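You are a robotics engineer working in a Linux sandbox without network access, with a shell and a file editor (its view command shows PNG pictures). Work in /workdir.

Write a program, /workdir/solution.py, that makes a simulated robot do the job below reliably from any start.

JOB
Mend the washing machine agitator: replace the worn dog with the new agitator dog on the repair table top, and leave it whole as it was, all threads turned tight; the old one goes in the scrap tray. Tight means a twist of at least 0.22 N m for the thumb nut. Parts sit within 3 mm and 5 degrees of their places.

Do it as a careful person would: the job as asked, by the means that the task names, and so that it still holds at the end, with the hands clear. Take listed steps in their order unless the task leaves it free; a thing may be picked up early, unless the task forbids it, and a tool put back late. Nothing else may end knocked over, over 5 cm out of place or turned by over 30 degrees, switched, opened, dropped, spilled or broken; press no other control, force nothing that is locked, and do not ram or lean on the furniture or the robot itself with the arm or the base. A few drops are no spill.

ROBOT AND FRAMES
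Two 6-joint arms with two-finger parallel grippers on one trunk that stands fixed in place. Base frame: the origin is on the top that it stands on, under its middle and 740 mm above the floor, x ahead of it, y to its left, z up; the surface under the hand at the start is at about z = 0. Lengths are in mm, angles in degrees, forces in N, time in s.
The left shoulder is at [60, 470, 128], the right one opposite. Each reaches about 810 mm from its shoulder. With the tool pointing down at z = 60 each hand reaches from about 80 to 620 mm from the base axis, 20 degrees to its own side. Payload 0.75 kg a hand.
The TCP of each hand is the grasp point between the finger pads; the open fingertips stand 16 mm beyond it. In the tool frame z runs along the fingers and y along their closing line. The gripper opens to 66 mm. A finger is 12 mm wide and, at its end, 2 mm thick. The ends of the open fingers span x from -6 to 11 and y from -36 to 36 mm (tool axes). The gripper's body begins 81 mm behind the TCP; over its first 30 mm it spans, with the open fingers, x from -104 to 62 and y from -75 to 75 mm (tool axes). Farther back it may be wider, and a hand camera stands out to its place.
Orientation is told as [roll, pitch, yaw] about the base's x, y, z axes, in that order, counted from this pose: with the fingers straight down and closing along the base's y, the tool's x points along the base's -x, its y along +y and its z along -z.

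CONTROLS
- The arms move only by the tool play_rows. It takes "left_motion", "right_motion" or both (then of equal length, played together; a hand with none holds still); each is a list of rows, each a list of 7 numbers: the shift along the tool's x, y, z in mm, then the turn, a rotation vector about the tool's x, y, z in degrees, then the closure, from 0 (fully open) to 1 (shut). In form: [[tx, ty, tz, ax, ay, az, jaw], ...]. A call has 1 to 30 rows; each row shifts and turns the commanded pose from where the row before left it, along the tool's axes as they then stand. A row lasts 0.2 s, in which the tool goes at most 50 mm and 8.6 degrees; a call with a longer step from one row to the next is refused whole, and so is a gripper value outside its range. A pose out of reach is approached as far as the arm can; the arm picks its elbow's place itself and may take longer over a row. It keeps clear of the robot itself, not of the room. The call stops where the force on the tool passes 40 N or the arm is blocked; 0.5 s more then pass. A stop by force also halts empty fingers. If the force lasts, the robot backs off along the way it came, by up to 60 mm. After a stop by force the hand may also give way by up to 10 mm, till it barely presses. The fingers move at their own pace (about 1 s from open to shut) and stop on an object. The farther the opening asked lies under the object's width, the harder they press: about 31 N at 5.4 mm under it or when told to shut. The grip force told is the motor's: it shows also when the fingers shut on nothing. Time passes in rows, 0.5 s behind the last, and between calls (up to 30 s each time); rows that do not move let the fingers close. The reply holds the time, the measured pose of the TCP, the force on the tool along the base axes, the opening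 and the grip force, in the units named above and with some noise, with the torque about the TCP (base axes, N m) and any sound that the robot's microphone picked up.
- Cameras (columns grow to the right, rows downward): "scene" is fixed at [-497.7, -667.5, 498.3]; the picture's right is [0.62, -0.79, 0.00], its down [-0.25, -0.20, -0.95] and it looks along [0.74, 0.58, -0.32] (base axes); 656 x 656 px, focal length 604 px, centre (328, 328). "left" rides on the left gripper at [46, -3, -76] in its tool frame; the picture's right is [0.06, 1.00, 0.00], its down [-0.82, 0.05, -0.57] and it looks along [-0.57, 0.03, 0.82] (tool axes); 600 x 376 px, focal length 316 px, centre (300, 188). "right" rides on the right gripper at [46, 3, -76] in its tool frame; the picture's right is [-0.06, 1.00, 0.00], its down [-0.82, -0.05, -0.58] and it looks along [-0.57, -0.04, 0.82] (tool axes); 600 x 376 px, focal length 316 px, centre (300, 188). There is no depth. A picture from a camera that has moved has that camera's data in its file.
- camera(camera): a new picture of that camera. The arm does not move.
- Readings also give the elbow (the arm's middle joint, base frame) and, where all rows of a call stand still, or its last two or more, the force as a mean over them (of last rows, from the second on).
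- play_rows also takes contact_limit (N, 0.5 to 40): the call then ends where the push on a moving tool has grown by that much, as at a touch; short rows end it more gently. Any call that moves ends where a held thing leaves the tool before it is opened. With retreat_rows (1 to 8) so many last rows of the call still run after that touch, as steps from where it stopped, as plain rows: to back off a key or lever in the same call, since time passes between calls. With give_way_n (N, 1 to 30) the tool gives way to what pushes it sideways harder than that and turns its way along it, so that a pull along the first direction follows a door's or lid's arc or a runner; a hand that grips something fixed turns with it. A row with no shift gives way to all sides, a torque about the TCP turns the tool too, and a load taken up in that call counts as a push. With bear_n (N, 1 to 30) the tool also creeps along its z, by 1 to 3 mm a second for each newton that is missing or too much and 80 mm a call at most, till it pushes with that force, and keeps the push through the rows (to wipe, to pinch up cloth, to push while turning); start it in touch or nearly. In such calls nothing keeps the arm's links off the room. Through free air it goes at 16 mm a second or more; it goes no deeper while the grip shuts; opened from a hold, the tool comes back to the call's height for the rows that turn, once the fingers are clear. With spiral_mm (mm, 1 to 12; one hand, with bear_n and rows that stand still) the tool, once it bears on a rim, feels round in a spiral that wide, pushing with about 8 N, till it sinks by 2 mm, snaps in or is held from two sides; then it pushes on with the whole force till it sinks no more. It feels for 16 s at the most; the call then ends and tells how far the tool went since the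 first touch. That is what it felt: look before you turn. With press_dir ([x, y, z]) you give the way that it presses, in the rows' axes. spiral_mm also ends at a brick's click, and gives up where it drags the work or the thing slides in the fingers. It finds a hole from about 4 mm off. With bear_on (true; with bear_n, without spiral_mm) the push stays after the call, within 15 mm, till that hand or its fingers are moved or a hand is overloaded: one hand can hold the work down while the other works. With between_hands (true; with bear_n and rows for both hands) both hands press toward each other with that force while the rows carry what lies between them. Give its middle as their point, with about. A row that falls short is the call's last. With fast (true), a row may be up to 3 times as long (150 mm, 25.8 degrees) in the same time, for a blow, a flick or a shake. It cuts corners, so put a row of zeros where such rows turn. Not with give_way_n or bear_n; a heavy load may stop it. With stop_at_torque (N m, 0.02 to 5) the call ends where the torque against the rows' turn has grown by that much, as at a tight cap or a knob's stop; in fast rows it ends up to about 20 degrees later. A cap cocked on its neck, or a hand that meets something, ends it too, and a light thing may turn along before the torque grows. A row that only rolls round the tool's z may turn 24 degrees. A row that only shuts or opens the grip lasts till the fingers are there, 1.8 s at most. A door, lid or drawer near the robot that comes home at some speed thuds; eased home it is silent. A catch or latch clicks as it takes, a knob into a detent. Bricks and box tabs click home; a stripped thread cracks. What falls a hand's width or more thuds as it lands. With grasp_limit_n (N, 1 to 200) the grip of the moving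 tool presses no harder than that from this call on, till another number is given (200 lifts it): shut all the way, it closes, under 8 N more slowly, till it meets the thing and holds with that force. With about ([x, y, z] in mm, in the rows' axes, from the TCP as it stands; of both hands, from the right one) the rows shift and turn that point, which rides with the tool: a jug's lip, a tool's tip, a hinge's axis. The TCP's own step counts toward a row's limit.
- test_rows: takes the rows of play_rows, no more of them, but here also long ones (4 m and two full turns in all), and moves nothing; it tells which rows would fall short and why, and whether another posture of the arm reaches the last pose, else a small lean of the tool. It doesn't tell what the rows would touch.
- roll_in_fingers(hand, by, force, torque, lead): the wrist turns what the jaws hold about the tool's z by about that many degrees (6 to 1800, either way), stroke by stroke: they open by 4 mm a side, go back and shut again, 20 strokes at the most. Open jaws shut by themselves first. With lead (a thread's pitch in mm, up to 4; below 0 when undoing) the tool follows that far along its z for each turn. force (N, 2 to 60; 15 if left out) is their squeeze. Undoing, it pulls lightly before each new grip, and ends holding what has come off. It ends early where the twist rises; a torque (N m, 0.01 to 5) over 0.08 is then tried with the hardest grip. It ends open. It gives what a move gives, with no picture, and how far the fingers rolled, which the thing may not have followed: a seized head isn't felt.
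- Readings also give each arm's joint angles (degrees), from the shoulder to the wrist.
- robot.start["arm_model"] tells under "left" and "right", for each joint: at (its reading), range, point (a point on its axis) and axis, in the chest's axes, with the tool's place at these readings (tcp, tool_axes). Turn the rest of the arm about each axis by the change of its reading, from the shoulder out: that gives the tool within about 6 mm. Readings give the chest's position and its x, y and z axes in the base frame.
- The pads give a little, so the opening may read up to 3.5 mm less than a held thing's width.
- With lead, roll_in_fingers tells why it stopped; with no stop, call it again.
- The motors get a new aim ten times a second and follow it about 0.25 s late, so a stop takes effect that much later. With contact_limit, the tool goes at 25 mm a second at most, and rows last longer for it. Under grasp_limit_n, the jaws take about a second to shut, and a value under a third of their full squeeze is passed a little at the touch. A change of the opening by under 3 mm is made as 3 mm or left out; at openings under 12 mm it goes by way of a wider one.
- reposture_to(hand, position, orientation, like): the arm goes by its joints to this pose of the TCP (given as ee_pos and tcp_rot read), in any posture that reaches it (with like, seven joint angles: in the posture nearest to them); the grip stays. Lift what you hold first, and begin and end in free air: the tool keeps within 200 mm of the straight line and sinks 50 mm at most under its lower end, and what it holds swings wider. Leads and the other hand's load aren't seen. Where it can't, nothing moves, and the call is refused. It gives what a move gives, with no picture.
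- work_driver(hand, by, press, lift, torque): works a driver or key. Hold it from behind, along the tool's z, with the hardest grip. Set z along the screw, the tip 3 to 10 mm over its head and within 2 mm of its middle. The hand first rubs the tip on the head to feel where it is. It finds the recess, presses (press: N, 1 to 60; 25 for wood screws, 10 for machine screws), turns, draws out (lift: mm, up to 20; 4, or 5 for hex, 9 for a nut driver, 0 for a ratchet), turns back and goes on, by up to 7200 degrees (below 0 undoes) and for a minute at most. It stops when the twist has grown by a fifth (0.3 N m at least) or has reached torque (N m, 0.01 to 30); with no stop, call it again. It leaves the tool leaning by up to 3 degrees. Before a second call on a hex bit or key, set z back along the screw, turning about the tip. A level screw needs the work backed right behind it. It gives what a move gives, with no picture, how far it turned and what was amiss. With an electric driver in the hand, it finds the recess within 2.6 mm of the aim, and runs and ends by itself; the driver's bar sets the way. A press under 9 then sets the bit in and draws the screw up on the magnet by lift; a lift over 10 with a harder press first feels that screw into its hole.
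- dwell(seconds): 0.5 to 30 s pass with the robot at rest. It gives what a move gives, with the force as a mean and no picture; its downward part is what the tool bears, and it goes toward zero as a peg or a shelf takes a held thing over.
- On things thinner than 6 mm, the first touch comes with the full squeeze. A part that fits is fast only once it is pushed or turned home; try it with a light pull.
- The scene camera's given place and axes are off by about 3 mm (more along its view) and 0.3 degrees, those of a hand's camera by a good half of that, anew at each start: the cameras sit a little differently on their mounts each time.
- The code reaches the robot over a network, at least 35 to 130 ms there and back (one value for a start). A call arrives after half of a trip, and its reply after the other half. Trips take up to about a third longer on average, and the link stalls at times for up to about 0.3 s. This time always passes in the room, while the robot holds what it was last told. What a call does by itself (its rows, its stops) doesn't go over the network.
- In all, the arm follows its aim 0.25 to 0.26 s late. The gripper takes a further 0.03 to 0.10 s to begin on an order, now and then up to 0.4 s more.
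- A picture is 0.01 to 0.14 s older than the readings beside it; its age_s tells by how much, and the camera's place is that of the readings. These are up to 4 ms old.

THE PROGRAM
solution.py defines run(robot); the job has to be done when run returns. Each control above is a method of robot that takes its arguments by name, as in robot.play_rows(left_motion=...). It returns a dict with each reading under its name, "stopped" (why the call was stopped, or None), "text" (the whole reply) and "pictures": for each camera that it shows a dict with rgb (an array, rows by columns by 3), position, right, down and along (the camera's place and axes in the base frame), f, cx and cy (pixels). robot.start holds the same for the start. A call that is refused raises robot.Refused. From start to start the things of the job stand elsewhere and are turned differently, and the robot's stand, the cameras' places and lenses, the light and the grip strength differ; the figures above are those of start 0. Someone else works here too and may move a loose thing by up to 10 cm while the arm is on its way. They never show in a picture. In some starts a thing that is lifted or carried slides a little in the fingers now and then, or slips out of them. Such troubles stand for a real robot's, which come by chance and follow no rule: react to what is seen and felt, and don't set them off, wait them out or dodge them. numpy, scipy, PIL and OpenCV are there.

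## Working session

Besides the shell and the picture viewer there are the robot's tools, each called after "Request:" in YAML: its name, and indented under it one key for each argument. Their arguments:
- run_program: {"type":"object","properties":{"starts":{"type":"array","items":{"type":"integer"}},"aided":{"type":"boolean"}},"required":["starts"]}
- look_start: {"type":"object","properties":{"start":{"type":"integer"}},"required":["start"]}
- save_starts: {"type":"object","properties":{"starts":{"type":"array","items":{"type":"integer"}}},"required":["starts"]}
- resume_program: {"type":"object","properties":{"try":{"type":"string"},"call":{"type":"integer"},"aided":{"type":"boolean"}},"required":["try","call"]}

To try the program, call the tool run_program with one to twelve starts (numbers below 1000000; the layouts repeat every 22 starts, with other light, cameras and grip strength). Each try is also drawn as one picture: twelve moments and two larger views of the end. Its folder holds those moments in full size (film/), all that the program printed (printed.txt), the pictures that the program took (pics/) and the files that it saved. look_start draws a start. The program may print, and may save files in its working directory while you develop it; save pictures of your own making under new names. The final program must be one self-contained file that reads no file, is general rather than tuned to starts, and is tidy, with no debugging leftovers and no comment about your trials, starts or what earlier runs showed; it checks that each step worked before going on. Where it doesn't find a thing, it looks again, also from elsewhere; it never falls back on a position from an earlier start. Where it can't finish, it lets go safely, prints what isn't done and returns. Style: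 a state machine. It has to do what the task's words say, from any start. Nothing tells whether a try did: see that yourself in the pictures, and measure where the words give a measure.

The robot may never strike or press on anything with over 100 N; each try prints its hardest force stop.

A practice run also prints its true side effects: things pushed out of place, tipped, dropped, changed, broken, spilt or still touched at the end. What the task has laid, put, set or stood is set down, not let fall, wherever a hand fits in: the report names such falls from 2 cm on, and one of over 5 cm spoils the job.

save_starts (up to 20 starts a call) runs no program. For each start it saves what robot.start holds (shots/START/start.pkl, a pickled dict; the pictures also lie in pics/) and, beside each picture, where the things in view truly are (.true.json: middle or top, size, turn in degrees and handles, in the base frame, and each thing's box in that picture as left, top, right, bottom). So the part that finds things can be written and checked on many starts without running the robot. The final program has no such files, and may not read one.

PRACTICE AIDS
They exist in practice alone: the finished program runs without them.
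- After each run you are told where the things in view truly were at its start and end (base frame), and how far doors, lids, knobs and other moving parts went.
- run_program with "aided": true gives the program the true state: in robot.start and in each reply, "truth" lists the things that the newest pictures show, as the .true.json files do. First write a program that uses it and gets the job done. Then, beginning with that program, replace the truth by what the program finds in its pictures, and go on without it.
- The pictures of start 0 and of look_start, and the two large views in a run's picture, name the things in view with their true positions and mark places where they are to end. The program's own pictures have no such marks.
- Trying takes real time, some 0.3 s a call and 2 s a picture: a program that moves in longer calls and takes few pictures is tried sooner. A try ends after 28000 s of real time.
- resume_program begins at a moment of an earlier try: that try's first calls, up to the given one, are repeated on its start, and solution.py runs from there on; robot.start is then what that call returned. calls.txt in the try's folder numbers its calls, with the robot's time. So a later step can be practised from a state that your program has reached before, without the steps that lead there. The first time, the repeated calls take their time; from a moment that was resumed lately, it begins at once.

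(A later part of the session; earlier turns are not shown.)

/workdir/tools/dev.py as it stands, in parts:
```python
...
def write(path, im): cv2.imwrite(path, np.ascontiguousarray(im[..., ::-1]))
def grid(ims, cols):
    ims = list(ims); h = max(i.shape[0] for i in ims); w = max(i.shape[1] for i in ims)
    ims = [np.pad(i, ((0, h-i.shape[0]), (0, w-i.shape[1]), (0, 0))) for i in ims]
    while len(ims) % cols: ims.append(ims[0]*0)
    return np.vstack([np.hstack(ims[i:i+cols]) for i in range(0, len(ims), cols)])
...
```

Request:
run_program:
  starts: [0,1,2,3,4,5,6,7,8,9,10]
  aided: true

```text
start 0: the program ran to its end; ended at 55 s after 29 calls; force stops 0; side effects: none; picture: runs/022_start0/film.png
truly, at the start (base frame, mm): agitator base middle [199.0, -99.0, 105.0], turned -104.0 degrees; thrust ring middle [199.0, -99.0, 57.0], turned -104.0 degrees; agitator dog middle [39.0, -170.0, 11.0], turned 13.0 degrees; auger sleeve middle [199.0, -99.0, 108.0], turned -104.0 degrees; retainer plate middle [199.0, -99.0, 166.0], turned -104.0 degrees; softener cup middle [199.0, -99.0, 198.0], turned -104.0 degrees; scrap top [191.0, 164.0, 4.0], turned -56.0 degrees; leaflet middle [507.0, -301.0, 133.0], turned -91.0 degrees; washer parts box middle [530.0, 420.0, 40.0], turned -78.0 degrees
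truly, at the end (base frame, mm): agitator base middle [199.0, -99.0, 105.0], turned -104.0 degrees; thrust ring middle [199.0, -99.0, 57.0], turned -104.0 degrees; agitator dog middle [39.0, -170.0, 11.0], turned 13.0 degrees; auger sleeve middle [199.0, -99.0, 108.0], turned -104.0 degrees; retainer plate middle [199.0, -99.0, 166.0], turned -104.0 degrees; softener cup middle [199.0, -99.0, 198.0], turned -104.0 degrees; scrap top [191.0, 164.0, 4.0], turned -56.0 degrees; leaflet middle [507.0, -301.0, 133.0], turned -91.0 degrees; washer parts box middle [530.0, 420.0, 40.0], turned -78.0 degrees

start 1: the program ran to its end; ended at 55 s after 29 calls; force stops 0; side effects: none; picture: runs/022_start1/film.png
truly, at the start (base frame, mm): agitator base middle [142.0, 231.0, 105.0], turned -90.0 degrees; thrust ring middle [142.0, 231.0, 57.0], turned -90.0 degrees; auger sleeve middle [142.0, 231.0, 108.0], turned -90.0 degrees; retainer plate middle [142.0, 231.0, 166.0], turned -90.0 degrees; softener cup middle [142.0, 231.0, 198.0], turned -90.0 degrees; scrap top [253.0, 484.0, 4.0], turned -64.0 degrees; scrap tray middle [253.0, 484.0, 11.0], turned -64.0 degrees; leaflet middle [411.0, -129.0, 133.0], turned -75.0 degrees
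truly, at the end (base frame, mm): agitator base middle [142.0, 231.0, 105.0], turned -90.0 degrees; thrust ring middle [142.0, 231.0, 57.0], turned -90.0 degrees; agitator dog middle [52.0, -67.0, 11.0], turned -149.0 degrees; auger sleeve middle [142.0, 231.0, 108.0], turned -90.0 degrees; retainer plate middle [142.0, 231.0, 166.0], turned -90.0 degrees; softener cup middle [142.0, 231.0, 198.0], turned -90.0 degrees; scrap top [253.0, 484.0, 4.0], turned -64.0 degrees; scrap tray middle [253.0, 484.0, 11.0], turned -64.0 degrees; leaflet middle [411.0, -129.0, 133.0], turned -75.0 degrees

start 2: the program ran to its end; ended at 55 s after 29 calls; force stops 0; side effects: none; picture: runs/022_start2/film.png
truly, at the start (base frame, mm): agitator base middle [86.0, -255.0, 105.0], turned -90.0 degrees; thrust ring middle [86.0, -255.0, 57.0], turned -90.0 degrees; agitator dog middle [237.0, -472.0, 11.0], turned 92.0 degrees; auger sleeve middle [86.0, -255.0, 108.0], turned -90.0 degrees; retainer plate middle [86.0, -255.0, 166.0], turned -90.0 degrees; softener cup middle [86.0, -255.0, 198.0], turned -90.0 degrees; scrap top [129.0, 3.0, 4.0], turned -93.0 degrees; leaflet middle [395.0, -541.0, 133.0], turned -80.0 degrees; washer parts box middle [480.0, 320.0, 40.0], turned -78.0 degrees
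truly, at the end (base frame, mm): agitator base middle [86.0, -255.0, 105.0], turned -90.0 degrees; thrust ring middle [86.0, -255.0, 57.0], turned -90.0 degrees; agitator dog middle [237.0, -472.0, 11.0], turned 92.0 degrees; auger sleeve middle [86.0, -255.0, 108.0], turned -90.0 degrees; retainer plate middle [86.0, -255.0, 166.0], turned -90.0 degrees; softener cup middle [86.0, -255.0, 198.0], turned -90.0 degrees; scrap top [129.0, 3.0, 4.0], turned -93.0 degrees; leaflet middle [395.0, -541.0, 133.0], turned -80.0 degrees; washer parts box middle [480.0, 320.0, 40.0], turned -78.0 degrees

start 3: the program ran to its end; ended at 56 s after 29 calls; force stops 0; side effects: none; picture: runs/022_start3/film.png
truly, at the start (base frame, mm): agitator base middle [103.0, 222.0, 105.0], turned -113.0 degrees; thrust ring middle [103.0, 222.0, 57.0], turned -113.0 degrees; agitator dog middle [271.0, -76.0, 11.0], turned -169.0 degrees; auger sleeve middle [103.0, 222.0, 108.0], turned -113.0 degrees; retainer plate middle [103.0, 222.0, 166.0], turned -113.0 degrees; softener cup middle [103.0, 222.0, 198.0], turned -113.0 degrees; scrap top [260.0, 537.0, 4.0], turned -111.0 degrees; leaflet middle [420.0, -197.0, 133.0], turned -97.0 degrees; scrap tray middle [260.0, 537.0, 11.0], turned -111.0 degrees
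truly, at the end (base frame, mm): agitator base middle [103.0, 222.0, 105.0], turned -113.0 degrees; thrust ring middle [103.0, 222.0, 57.0], turned -113.0 degrees; agitator dog middle [271.0, -76.0, 11.0], turned -169.0 degrees; auger sleeve middle [103.0, 222.0, 108.0], turned -113.0 degrees; retainer plate middle [103.0, 222.0, 166.0], turned -113.0 degrees; softener cup middle [103.0, 222.0, 198.0], turned -113.0 degrees; scrap top [260.0, 537.0, 4.0], turned -111.0 degrees; scrap tray middle [260.0, 537.0, 11.0], turned -111.0 degrees; leaflet middle [420.0, -197.0, 133.0], turned -97.0 degrees

start 4: the program ran to its end; ended at 54 s after 29 calls; force stops 0; side effects: none; picture: runs/022_start4/film.png
truly, at the start (base frame, mm): agitator base middle [131.0, -230.0, 105.0], turned -128.0 degrees; thrust ring middle [131.0, -230.0, 57.0], turned -128.0 degrees; auger sleeve middle [131.0, -230.0, 108.0], turned -128.0 degrees; retainer plate middle [131.0, -230.0, 166.0], turned -128.0 degrees; softener cup middle [131.0, -230.0, 198.0], turned -128.0 degrees; scrap top [146.0, 127.0, 4.0], turned -123.0 degrees; leaflet middle [441.0, -528.0, 133.0], turned -92.0 degrees; washer parts box middle [530.0, 320.0, 40.0], turned -78.0 degrees
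truly, at the end (base frame, mm): agitator base middle [131.0, -230.0, 105.0], turned -128.0 degrees; thrust ring middle [131.0, -230.0, 57.0], turned -128.0 degrees; auger sleeve middle [131.0, -230.0, 108.0], turned -128.0 degrees; retainer plate middle [131.0, -230.0, 166.0], turned -128.0 degrees; softener cup middle [131.0, -230.0, 198.0], turned -128.0 degrees; scrap top [146.0, 127.0, 4.0], turned -123.0 degrees; leaflet middle [441.0, -528.0, 133.0], turned -92.0 degrees

start 5: the program ran to its end; ended at 54 s after 29 calls; force stops 0; side effects: none; picture: runs/022_start5/film.png
truly, at the start (base frame, mm): agitator base middle [107.0, -213.0, 105.0], turned -58.0 degrees; thrust ring middle [107.0, -213.0, 57.0], turned -58.0 degrees; agitator dog middle [270.0, -486.0, 11.0], turned -122.0 degrees; auger sleeve middle [107.0, -213.0, 108.0], turned -58.0 degrees; retainer plate middle [107.0, -213.0, 166.0], turned -58.0 degrees; softener cup middle [107.0, -213.0, 198.0], turned -58.0 degrees; scrap top [204.0, 95.0, 4.0], turned -87.0 degrees; leaflet middle [440.0, -599.0, 133.0], turned -90.0 degrees; washer parts box middle [530.0, 320.0, 40.0], turned -78.0 degrees
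truly, at the end (base frame, mm): agitator base middle [107.0, -213.0, 105.0], turned -58.0 degrees; thrust ring middle [107.0, -213.0, 57.0], turned -58.0 degrees; agitator dog middle [270.0, -486.0, 11.0], turned -122.0 degrees; auger sleeve middle [107.0, -213.0, 108.0], turned -58.0 degrees; retainer plate middle [107.0, -213.0, 166.0], turned -58.0 degrees; softener cup middle [107.0, -213.0, 198.0], turned -58.0 degrees; scrap top [204.0, 95.0, 4.0], turned -87.0 degrees; leaflet middle [440.0, -599.0, 133.0], turned -90.0 degrees; washer parts box middle [530.0, 320.0, 40.0], turned -78.0 degrees

start 6: the program ran to its end; ended at 55 s after 29 calls; force stops 0; side effects: none; picture: runs/022_start6/film.png
truly, at the start (base frame, mm): agitator base middle [249.0, 17.0, 105.0], turned -87.0 degrees; thrust ring middle [249.0, 17.0, 57.0], turned -87.0 degrees; agitator dog middle [158.0, -273.0, 11.0], turned 50.0 degrees; auger sleeve middle [249.0, 17.0, 108.0], turned -87.0 degrees; retainer plate middle [249.0, 17.0, 166.0], turned -87.0 degrees; softener cup middle [249.0, 17.0, 198.0], turned -87.0 degrees; scrap top [371.0, 261.0, 4.0], turned -129.0 degrees; leaflet middle [409.0, -355.0, 133.0], turned -90.0 degrees; scrap tray middle [371.0, 261.0, 11.0], turned -129.0 degrees
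truly, at the end (base frame, mm): agitator base middle [249.0, 17.0, 105.0], turned -87.0 degrees; thrust ring middle [249.0, 17.0, 57.0], turned -87.0 degrees; agitator dog middle [158.0, -273.0, 11.0], turned 50.0 degrees; auger sleeve middle [249.0, 17.0, 108.0], turned -87.0 degrees; retainer plate middle [249.0, 17.0, 166.0], turned -87.0 degrees; softener cup middle [249.0, 17.0, 198.0], turned -87.0 degrees; scrap top [371.0, 261.0, 4.0], turned -129.0 degrees; leaflet middle [409.0, -355.0, 133.0], turned -90.0 degrees; scrap tray middle [371.0, 261.0, 11.0], turned -129.0 degrees

start 7: the program ran to its end; ended at 55 s after 29 calls; force stops 0; side effects: none; picture: runs/022_start7/film.png
truly, at the start (base frame, mm): agitator base middle [203.0, 244.0, 105.0], turned -55.0 degrees; thrust ring middle [203.0, 244.0, 57.0], turned -55.0 degrees; agitator dog middle [212.0, -98.0, 11.0], turned 154.0 degrees; auger sleeve middle [203.0, 244.0, 108.0], turned -55.0 degrees; retainer plate middle [203.0, 244.0, 166.0], turned -55.0 degrees; softener cup middle [203.0, 244.0, 198.0], turned -55.0 degrees; scrap top [270.0, 486.0, 4.0], turned -80.0 degrees; scrap tray middle [270.0, 486.0, 11.0], turned -80.0 degrees; leaflet middle [429.0, -154.0, 133.0], turned -98.0 degrees
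truly, at the end (base frame, mm): agitator base middle [203.0, 244.0, 105.0], turned -55.0 degrees; thrust ring middle [203.0, 244.0, 57.0], turned -55.0 degrees; agitator dog middle [212.0, -98.0, 11.0], turned 154.0 degrees; auger sleeve middle [203.0, 244.0, 108.0], turned -55.0 degrees; retainer plate middle [203.0, 244.0, 166.0], turned -55.0 degrees; softener cup middle [203.0, 244.0, 198.0], turned -55.0 degrees; scrap top [270.0, 486.0, 4.0], turned -80.0 degrees; scrap tray middle [270.0, 486.0, 11.0], turned -80.0 degrees; leaflet middle [429.0, -154.0, 133.0], turned -98.0 degrees

start 8: the program ran to its end; ended at 54 s after 29 calls; force stops 0; side effects: none; picture: runs/022_start8/film.png
truly, at the start (base frame, mm): agitator base middle [166.0, 186.0, 105.0], turned -106.0 degrees; thrust ring middle [166.0, 186.0, 57.0], turned -106.0 degrees; agitator dog middle [140.0, 11.0, 11.0], turned 71.0 degrees; auger sleeve middle [166.0, 186.0, 108.0], turned -106.0 degrees; retainer plate middle [166.0, 186.0, 166.0], turned -106.0 degrees; softener cup middle [166.0, 186.0, 198.0], turned -106.0 degrees; scrap top [364.0, 425.0, 4.0], turned -63.0 degrees; scrap tray middle [364.0, 425.0, 11.0], turned -63.0 degrees
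truly, at the end (base frame, mm): agitator base middle [166.0, 186.0, 105.0], turned -106.0 degrees; thrust ring middle [166.0, 186.0, 57.0], turned -106.0 degrees; agitator dog middle [140.0, 11.0, 11.0], turned 71.0 degrees; auger sleeve middle [166.0, 186.0, 108.0], turned -106.0 degrees; retainer plate middle [166.0, 186.0, 166.0], turned -106.0 degrees; softener cup middle [166.0, 186.0, 198.0], turned -106.0 degrees; scrap top [364.0, 425.0, 4.0], turned -63.0 degrees; scrap tray middle [364.0, 425.0, 11.0], turned -63.0 degrees

start 9: the program ran to its end; ended at 56 s after 29 calls; force stops 0; side effects: none; picture: runs/022_start9/film.png
truly, at the start (base frame, mm): agitator base middle [197.0, -115.0, 105.0], turned -95.0 degrees; thrust ring middle [197.0, -115.0, 57.0], turned -95.0 degrees; agitator dog middle [200.0, -362.0, 11.0], turned -146.0 degrees; auger sleeve middle [197.0, -115.0, 108.0], turned -95.0 degrees; retainer plate middle [197.0, -115.0, 166.0], turned -95.0 degrees; softener cup middle [197.0, -115.0, 198.0], turned -95.0 degrees; scrap top [212.0, 225.0, 4.0], turned -107.0 degrees; leaflet middle [443.0, -407.0, 133.0], turned -87.0 degrees; washer parts box middle [530.0, 420.0, 40.0], turned -78.0 degrees; scrap tray middle [212.0, 225.0, 11.0], turned -107.0 degrees
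truly, at the end (base frame, mm): agitator base middle [197.0, -115.0, 105.0], turned -95.0 degrees; thrust ring middle [197.0, -115.0, 57.0], turned -95.0 degrees; agitator dog middle [200.0, -362.0, 11.0], turned -146.0 degrees; auger sleeve middle [197.0, -115.0, 108.0], turned -95.0 degrees; retainer plate middle [197.0, -115.0, 166.0], turned -95.0 degrees; softener cup middle [197.0, -115.0, 198.0], turned -95.0 degrees; scrap top [212.0, 225.0, 4.0], turned -107.0 degrees; leaflet middle [443.0, -407.0, 133.0], turned -87.0 degrees; scrap tray middle [212.0, 225.0, 11.0], turned -107.0 degrees

start 10: the program ran to its end; ended at 54 s after 29 calls; force stops 0; side effects: none; picture: runs/022_start10/film.png
truly, at the start (base frame, mm): agitator base middle [204.0, 224.0, 105.0], turned -54.0 degrees; thrust ring middle [204.0, 224.0, 57.0], turned -54.0 degrees; agitator dog middle [171.0, -53.0, 11.0], turned -124.0 degrees; auger sleeve middle [204.0, 224.0, 108.0], turned -54.0 degrees; retainer plate middle [204.0, 224.0, 166.0], turned -54.0 degrees; softener cup middle [204.0, 224.0, 198.0], turned -54.0 degrees; scrap top [279.0, 531.0, 4.0], turned -90.0 degrees; scrap tray middle [279.0, 531.0, 11.0], turned -90.0 degrees
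truly, at the end (base frame, mm): agitator base middle [204.0, 224.0, 105.0], turned -54.0 degrees; thrust ring middle [204.0, 224.0, 57.0], turned -54.0 degrees; agitator dog middle [171.0, -53.0, 11.0], turned -124.0 degrees; auger sleeve middle [204.0, 224.0, 108.0], turned -54.0 degrees; retainer plate middle [204.0, 224.0, 166.0], turned -54.0 degrees; softener cup middle [204.0, 224.0, 198.0], turned -54.0 degrees; scrap top [279.0, 531.0, 4.0], turned -90.0 degrees; scrap tray middle [279.0, 531.0, 11.0], turned -90.0 degrees
```

Request:
run_program:
  starts: [11,12,13,14,15,16,17,18,19,20,21]
  aided: true

```text
start 11: the program ran to its end; ended at 55 s after 29 calls; force stops 0; side effects: none; picture: runs/023_start11/film.png
truly, at the start (base frame, mm): agitator base middle [77.0, 231.0, 105.0], turned -143.0 degrees; thrust ring middle [77.0, 231.0, 57.0], turned -143.0 degrees; agitator dog middle [217.0, -67.0, 11.0], turned 102.0 degrees; auger sleeve middle [77.0, 231.0, 108.0], turned -143.0 degrees; retainer plate middle [77.0, 231.0, 166.0], turned -143.0 degrees; softener cup middle [77.0, 231.0, 198.0], turned -143.0 degrees; scrap top [239.0, 477.0, 4.0], turned -87.0 degrees; scrap tray middle [239.0, 477.0, 11.0], turned -87.0 degrees; leaflet middle [472.0, -136.0, 133.0], turned -73.0 degrees
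truly, at the end (base frame, mm): agitator base middle [77.0, 231.0, 105.0], turned -143.0 degrees; thrust ring middle [77.0, 231.0, 57.0], turned -143.0 degrees; agitator dog middle [217.0, -67.0, 11.0], turned 102.0 degrees; auger sleeve middle [77.0, 231.0, 108.0], turned -143.0 degrees; retainer plate middle [77.0, 231.0, 166.0], turned -143.0 degrees; softener cup middle [77.0, 231.0, 198.0], turned -143.0 degrees; scrap top [239.0, 477.0, 4.0], turned -87.0 degrees; scrap tray middle [239.0, 477.0, 11.0], turned -87.0 degrees

start 12: the program ran to its end; ended at 55 s after 29 calls; force stops 0; side effects: none; picture: runs/023_start12/film.png
truly, at the start (base frame, mm): agitator base middle [195.0, 7.0, 105.0], turned -106.0 degrees; thrust ring middle [195.0, 7.0, 57.0], turned -106.0 degrees; agitator dog middle [235.0, -280.0, 11.0], turned 149.0 degrees; auger sleeve middle [195.0, 7.0, 108.0], turned -106.0 degrees; retainer plate middle [195.0, 7.0, 166.0], turned -106.0 degrees; softener cup middle [195.0, 7.0, 198.0], turned -106.0 degrees; scrap top [313.0, 289.0, 4.0], turned -83.0 degrees; scrap tray middle [313.0, 289.0, 11.0], turned -83.0 degrees; leaflet middle [448.0, -371.0, 133.0], turned -91.0 degrees
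truly, at the end (base frame, mm): agitator base middle [195.0, 7.0, 105.0], turned -106.0 degrees; thrust ring middle [195.0, 7.0, 57.0], turned -106.0 degrees; agitator dog middle [235.0, -280.0, 11.0], turned 149.0 degrees; auger sleeve middle [195.0, 7.0, 108.0], turned -106.0 degrees; retainer plate middle [195.0, 7.0, 166.0], turned -106.0 degrees; softener cup middle [195.0, 7.0, 198.0], turned -106.0 degrees; scrap top [313.0, 289.0, 4.0], turned -83.0 degrees; leaflet middle [448.0, -371.0, 133.0], turned -91.0 degrees; scrap tray middle [313.0, 289.0, 11.0], turned -83.0 degrees

start 13: the program ran to its end; ended at 56 s after 29 calls; force stops 0; side effects: none; picture: runs/023_start13/film.png
truly, at the start (base frame, mm): agitator base middle [131.0, -220.0, 105.0], turned -118.0 degrees; thrust ring middle [131.0, -220.0, 57.0], turned -118.0 degrees; agitator dog middle [240.0, -414.0, 11.0], turned -165.0 degrees; auger sleeve middle [131.0, -220.0, 108.0], turned -118.0 degrees; retainer plate middle [131.0, -220.0, 166.0], turned -118.0 degrees; softener cup middle [131.0, -220.0, 198.0], turned -118.0 degrees; scrap top [251.0, 28.0, 4.0], turned -64.0 degrees; leaflet middle [412.0, -406.0, 133.0], turned -85.0 degrees; washer parts box middle [530.0, 320.0, 40.0], turned -78.0 degrees
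truly, at the end (base frame, mm): agitator base middle [131.0, -220.0, 105.0], turned -118.0 degrees; thrust ring middle [131.0, -220.0, 57.0], turned -118.0 degrees; agitator dog middle [240.0, -414.0, 11.0], turned -165.0 degrees; auger sleeve middle [131.0, -220.0, 108.0], turned -118.0 degrees; retainer plate middle [131.0, -220.0, 166.0], turned -118.0 degrees; softener cup middle [131.0, -220.0, 198.0], turned -118.0 degrees; scrap top [251.0, 28.0, 4.0], turned -64.0 degrees; leaflet middle [412.0, -406.0, 133.0], turned -85.0 degrees; washer parts box middle [530.0, 320.0, 40.0], turned -78.0 degrees

start 14: the program ran to its end; ended at 54 s after 29 calls; force stops 0; side effects: none; picture: runs/023_start14/film.png
truly, at the start (base frame, mm): agitator base middle [91.0, 212.0, 105.0], turned -125.0 degrees; thrust ring middle [91.0, 212.0, 57.0], turned -125.0 degrees; agitator dog middle [161.0, -62.0, 11.0], turned -134.0 degrees; auger sleeve middle [91.0, 212.0, 108.0], turned -125.0 degrees; retainer plate middle [91.0, 212.0, 166.0], turned -125.0 degrees; softener cup middle [91.0, 212.0, 198.0], turned -125.0 degrees; scrap top [229.0, 458.0, 4.0], turned -96.0 degrees; leaflet middle [362.0, -219.0, 133.0], turned -104.0 degrees; scrap tray middle [229.0, 458.0, 11.0], turned -96.0 degrees
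truly, at the end (base frame, mm): agitator base middle [91.0, 212.0, 105.0], turned -125.0 degrees; thrust ring middle [91.0, 212.0, 57.0], turned -125.0 degrees; agitator dog middle [161.0, -62.0, 11.0], turned -134.0 degrees; auger sleeve middle [91.0, 212.0, 108.0], turned -125.0 degrees; retainer plate middle [91.0, 212.0, 166.0], turned -125.0 degrees; softener cup middle [91.0, 212.0, 198.0], turned -125.0 degrees; scrap top [229.0, 458.0, 4.0], turned -96.0 degrees; scrap tray middle [229.0, 458.0, 11.0], turned -96.0 degrees; leaflet middle [362.0, -219.0, 133.0], turned -104.0 degrees; washer parts box middle [480.0, 670.0, 40.0], turned -78.0 degrees

start 15: the program ran to its end; ended at 55 s after 29 calls; force stops 0; side effects: none; picture: runs/023_start15/film.png
truly, at the start (base frame, mm): agitator base middle [216.0, -103.0, 105.0], turned -117.0 degrees; thrust ring middle [216.0, -103.0, 57.0], turned -117.0 degrees; agitator dog middle [240.0, -401.0, 11.0], turned 45.0 degrees; auger sleeve middle [216.0, -103.0, 108.0], turned -117.0 degrees; retainer plate middle [216.0, -103.0, 166.0], turned -117.0 degrees; softener cup middle [216.0, -103.0, 198.0], turned -117.0 degrees; scrap top [166.0, 227.0, 4.0], turned -113.0 degrees; leaflet middle [390.0, -488.0, 133.0], turned -95.0 degrees; washer parts box middle [530.0, 420.0, 40.0], turned -78.0 degrees; scrap tray middle [166.0, 227.0, 11.0], turned -113.0 degrees
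truly, at the end (base frame, mm): agitator base middle [216.0, -103.0, 105.0], turned -117.0 degrees; thrust ring middle [216.0, -103.0, 57.0], turned -117.0 degrees; agitator dog middle [240.0, -401.0, 11.0], turned 45.0 degrees; auger sleeve middle [216.0, -103.0, 108.0], turned -117.0 degrees; retainer plate middle [216.0, -103.0, 166.0], turned -117.0 degrees; softener cup middle [216.0, -103.0, 198.0], turned -117.0 degrees; scrap top [166.0, 227.0, 4.0], turned -113.0 degrees; leaflet middle [390.0, -488.0, 133.0], turned -95.0 degrees; washer parts box middle [530.0, 420.0, 40.0], turned -78.0 degrees

start 16: the program ran to its end; ended at 54 s after 29 calls; force stops 0; side effects: none; picture: runs/023_start16/film.png
truly, at the start (base frame, mm): agitator base middle [150.0, 235.0, 105.0], turned -68.0 degrees; thrust ring middle [150.0, 235.0, 57.0], turned -68.0 degrees; agitator dog middle [176.0, -31.0, 11.0], turned 168.0 degrees; auger sleeve middle [150.0, 235.0, 108.0], turned -68.0 degrees; retainer plate middle [150.0, 235.0, 166.0], turned -68.0 degrees; softener cup middle [150.0, 235.0, 198.0], turned -68.0 degrees; scrap top [288.0, 500.0, 4.0], turned -128.0 degrees; scrap tray middle [288.0, 500.0, 11.0], turned -128.0 degrees; leaflet middle [392.0, -224.0, 133.0], turned -75.0 degrees
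truly, at the end (base frame, mm): agitator base middle [150.0, 235.0, 105.0], turned -68.0 degrees; thrust ring middle [150.0, 235.0, 57.0], turned -68.0 degrees; agitator dog middle [176.0, -31.0, 11.0], turned 168.0 degrees; auger sleeve middle [150.0, 235.0, 108.0], turned -68.0 degrees; retainer plate middle [150.0, 235.0, 166.0], turned -68.0 degrees; softener cup middle [150.0, 235.0, 198.0], turned -68.0 degrees; scrap top [288.0, 500.0, 4.0], turned -128.0 degrees; scrap tray middle [288.0, 500.0, 11.0], turned -128.0 degrees; leaflet middle [392.0, -224.0, 133.0], turned -75.0 degrees

start 17: the program ran to its end; ended at 54 s after 29 calls; force stops 0; side effects: none; picture: runs/023_start17/film.png
truly, at the start (base frame, mm): agitator base middle [83.0, 201.0, 105.0], turned -91.0 degrees; thrust ring middle [83.0, 201.0, 57.0], turned -91.0 degrees; agitator dog middle [178.0, -128.0, 11.0], turned 33.0 degrees; auger sleeve middle [83.0, 201.0, 108.0], turned -91.0 degrees; retainer plate middle [83.0, 201.0, 166.0], turned -91.0 degrees; softener cup middle [83.0, 201.0, 198.0], turned -91.0 degrees; scrap top [226.0, 537.0, 4.0], turned -78.0 degrees; scrap tray middle [226.0, 537.0, 11.0], turned -78.0 degrees; leaflet middle [416.0, -114.0, 133.0], turned -75.0 degrees
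truly, at the end (base frame, mm): agitator base middle [83.0, 201.0, 105.0], turned -91.0 degrees; thrust ring middle [83.0, 201.0, 57.0], turned -91.0 degrees; agitator dog middle [178.0, -128.0, 11.0], turned 33.0 degrees; auger sleeve middle [83.0, 201.0, 108.0], turned -91.0 degrees; retainer plate middle [83.0, 201.0, 166.0], turned -91.0 degrees; softener cup middle [83.0, 201.0, 198.0], turned -91.0 degrees; scrap top [226.0, 537.0, 4.0], turned -78.0 degrees; scrap tray middle [226.0, 537.0, 11.0], turned -78.0 degrees

start 18: the program ran to its end; ended at 53 s after 29 calls; force stops 0; side effects: none; picture: runs/023_start18/film.png
truly, at the start (base frame, mm): agitator base middle [211.0, -142.0, 105.0], turned -57.0 degrees; thrust ring middle [211.0, -142.0, 57.0], turned -57.0 degrees; agitator dog middle [19.0, -205.0, 11.0], turned 105.0 degrees; auger sleeve middle [211.0, -142.0, 108.0], turned -57.0 degrees; retainer plate middle [211.0, -142.0, 166.0], turned -57.0 degrees; softener cup middle [211.0, -142.0, 198.0], turned -57.0 degrees; scrap top [299.0, 141.0, 4.0], turned -84.0 degrees; leaflet middle [525.0, -411.0, 133.0], turned -87.0 degrees; washer parts box middle [530.0, 420.0, 40.0], turned -78.0 degrees
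truly, at the end (base frame, mm): agitator base middle [211.0, -142.0, 105.0], turned -57.0 degrees; thrust ring middle [211.0, -142.0, 57.0], turned -57.0 degrees; agitator dog middle [19.0, -205.0, 11.0], turned 105.0 degrees; auger sleeve middle [211.0, -142.0, 108.0], turned -57.0 degrees; retainer plate middle [211.0, -142.0, 166.0], turned -57.0 degrees; softener cup middle [211.0, -142.0, 198.0], turned -57.0 degrees; scrap top [299.0, 141.0, 4.0], turned -84.0 degrees; leaflet middle [525.0, -411.0, 133.0], turned -87.0 degrees

start 19: the program ran to its end; ended at 54 s after 29 calls; force stops 0; side effects: none; picture: runs/023_start19/film.png
truly, at the start (base frame, mm): agitator base middle [194.0, -45.0, 105.0], turned -94.0 degrees; thrust ring middle [194.0, -45.0, 57.0], turned -94.0 degrees; agitator dog middle [209.0, -341.0, 11.0], turned 10.0 degrees; auger sleeve middle [194.0, -45.0, 108.0], turned -94.0 degrees; retainer plate middle [194.0, -45.0, 166.0], turned -94.0 degrees; softener cup middle [194.0, -45.0, 198.0], turned -94.0 degrees; scrap top [154.0, 279.0, 4.0], turned -119.0 degrees; leaflet middle [482.0, -334.0, 133.0], turned -102.0 degrees; washer parts box middle [530.0, 420.0, 40.0], turned -78.0 degrees; scrap tray middle [154.0, 279.0, 11.0], turned -119.0 degrees
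truly, at the end (base frame, mm): agitator base middle [194.0, -45.0, 105.0], turned -94.0 degrees; thrust ring middle [194.0, -45.0, 57.0], turned -94.0 degrees; agitator dog middle [209.0, -341.0, 11.0], turned 10.0 degrees; auger sleeve middle [194.0, -45.0, 108.0], turned -94.0 degrees; retainer plate middle [194.0, -45.0, 166.0], turned -94.0 degrees; softener cup middle [194.0, -45.0, 198.0], turned -94.0 degrees; scrap top [154.0, 279.0, 4.0], turned -119.0 degrees; leaflet middle [482.0, -334.0, 133.0], turned -102.0 degrees; washer parts box middle [530.0, 420.0, 40.0], turned -78.0 degrees; scrap tray middle [154.0, 279.0, 11.0], turned -119.0 degrees

start 20: the program ran to its end; ended at 54 s after 29 calls; force stops 0; side effects: none; picture: runs/023_start20/film.png
truly, at the start (base frame, mm): agitator base middle [152.0, 211.0, 105.0], turned -109.0 degrees; thrust ring middle [152.0, 211.0, 57.0], turned -109.0 degrees; agitator dog middle [279.0, -5.0, 11.0], turned -3.0 degrees; auger sleeve middle [152.0, 211.0, 108.0], turned -109.0 degrees; retainer plate middle [152.0, 211.0, 166.0], turned -109.0 degrees; softener cup middle [152.0, 211.0, 198.0], turned -109.0 degrees; scrap top [264.0, 472.0, 4.0], turned -110.0 degrees; scrap tray middle [264.0, 472.0, 11.0], turned -110.0 degrees; leaflet middle [446.0, 10.0, 133.0], turned -80.0 degrees
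truly, at the end (base frame, mm): agitator base middle [152.0, 211.0, 105.0], turned -109.0 degrees; thrust ring middle [152.0, 211.0, 57.0], turned -109.0 degrees; agitator dog middle [279.0, -5.0, 11.0], turned -3.0 degrees; auger sleeve middle [152.0, 211.0, 108.0], turned -109.0 degrees; retainer plate middle [152.0, 211.0, 166.0], turned -109.0 degrees; softener cup middle [152.0, 211.0, 198.0], turned -109.0 degrees; scrap top [264.0, 472.0, 4.0], turned -110.0 degrees; scrap tray middle [264.0, 472.0, 11.0], turned -110.0 degrees

start 21: the program ran to its end; ended at 54 s after 29 calls; force stops 0; side effects: none; picture: runs/023_start21/film.png
truly, at the start (base frame, mm): agitator base middle [36.0, -238.0, 105.0], turned -86.0 degrees; thrust ring middle [36.0, -238.0, 57.0], turned -86.0 degrees; agitator dog middle [224.0, -323.0, 11.0], turned -166.0 degrees; auger sleeve middle [36.0, -238.0, 108.0], turned -86.0 degrees; retainer plate middle [36.0, -238.0, 166.0], turned -86.0 degrees; softener cup middle [36.0, -238.0, 198.0], turned -86.0 degrees; scrap top [230.0, 105.0, 4.0], turned -101.0 degrees; leaflet middle [435.0, -354.0, 133.0], turned -88.0 degrees; washer parts box middle [480.0, 370.0, 40.0], turned -78.0 degrees
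truly, at the end (base frame, mm): agitator base middle [36.0, -238.0, 105.0], turned -86.0 degrees; thrust ring middle [36.0, -238.0, 57.0], turned -86.0 degrees; agitator dog middle [224.0, -323.0, 11.0], turned -166.0 degrees; auger sleeve middle [36.0, -238.0, 108.0], turned -86.0 degrees; retainer plate middle [36.0, -238.0, 166.0], turned -86.0 degrees; softener cup middle [36.0, -238.0, 198.0], turned -86.0 degrees; scrap top [230.0, 105.0, 4.0], turned -101.0 degrees; leaflet middle [435.0, -354.0, 133.0], turned -88.0 degrees
```

```bash
cd /workdir && cat > tmp/t.py <<'EOF'
exec(open('/workdir/tools/dev.py').read())
import sys
ims=[]
for s in (1,18):
    L=pickle.load(open(glob.glob(f'runs/02[23]_start{s}/log.pkl')[0],'rb'))
    ims+=[cv2.resize(l['pic']['rgb'][::-1,::-1],None,fx=.75,fy=.75,interpolation=cv2.INTER_AREA) for l in L if l['side']!='scene' and l['truth'] is not None]
write('tmp/m.png',grid(ims,4))
EOF
python3 tmp/t.py
```

```text
(no output)
```

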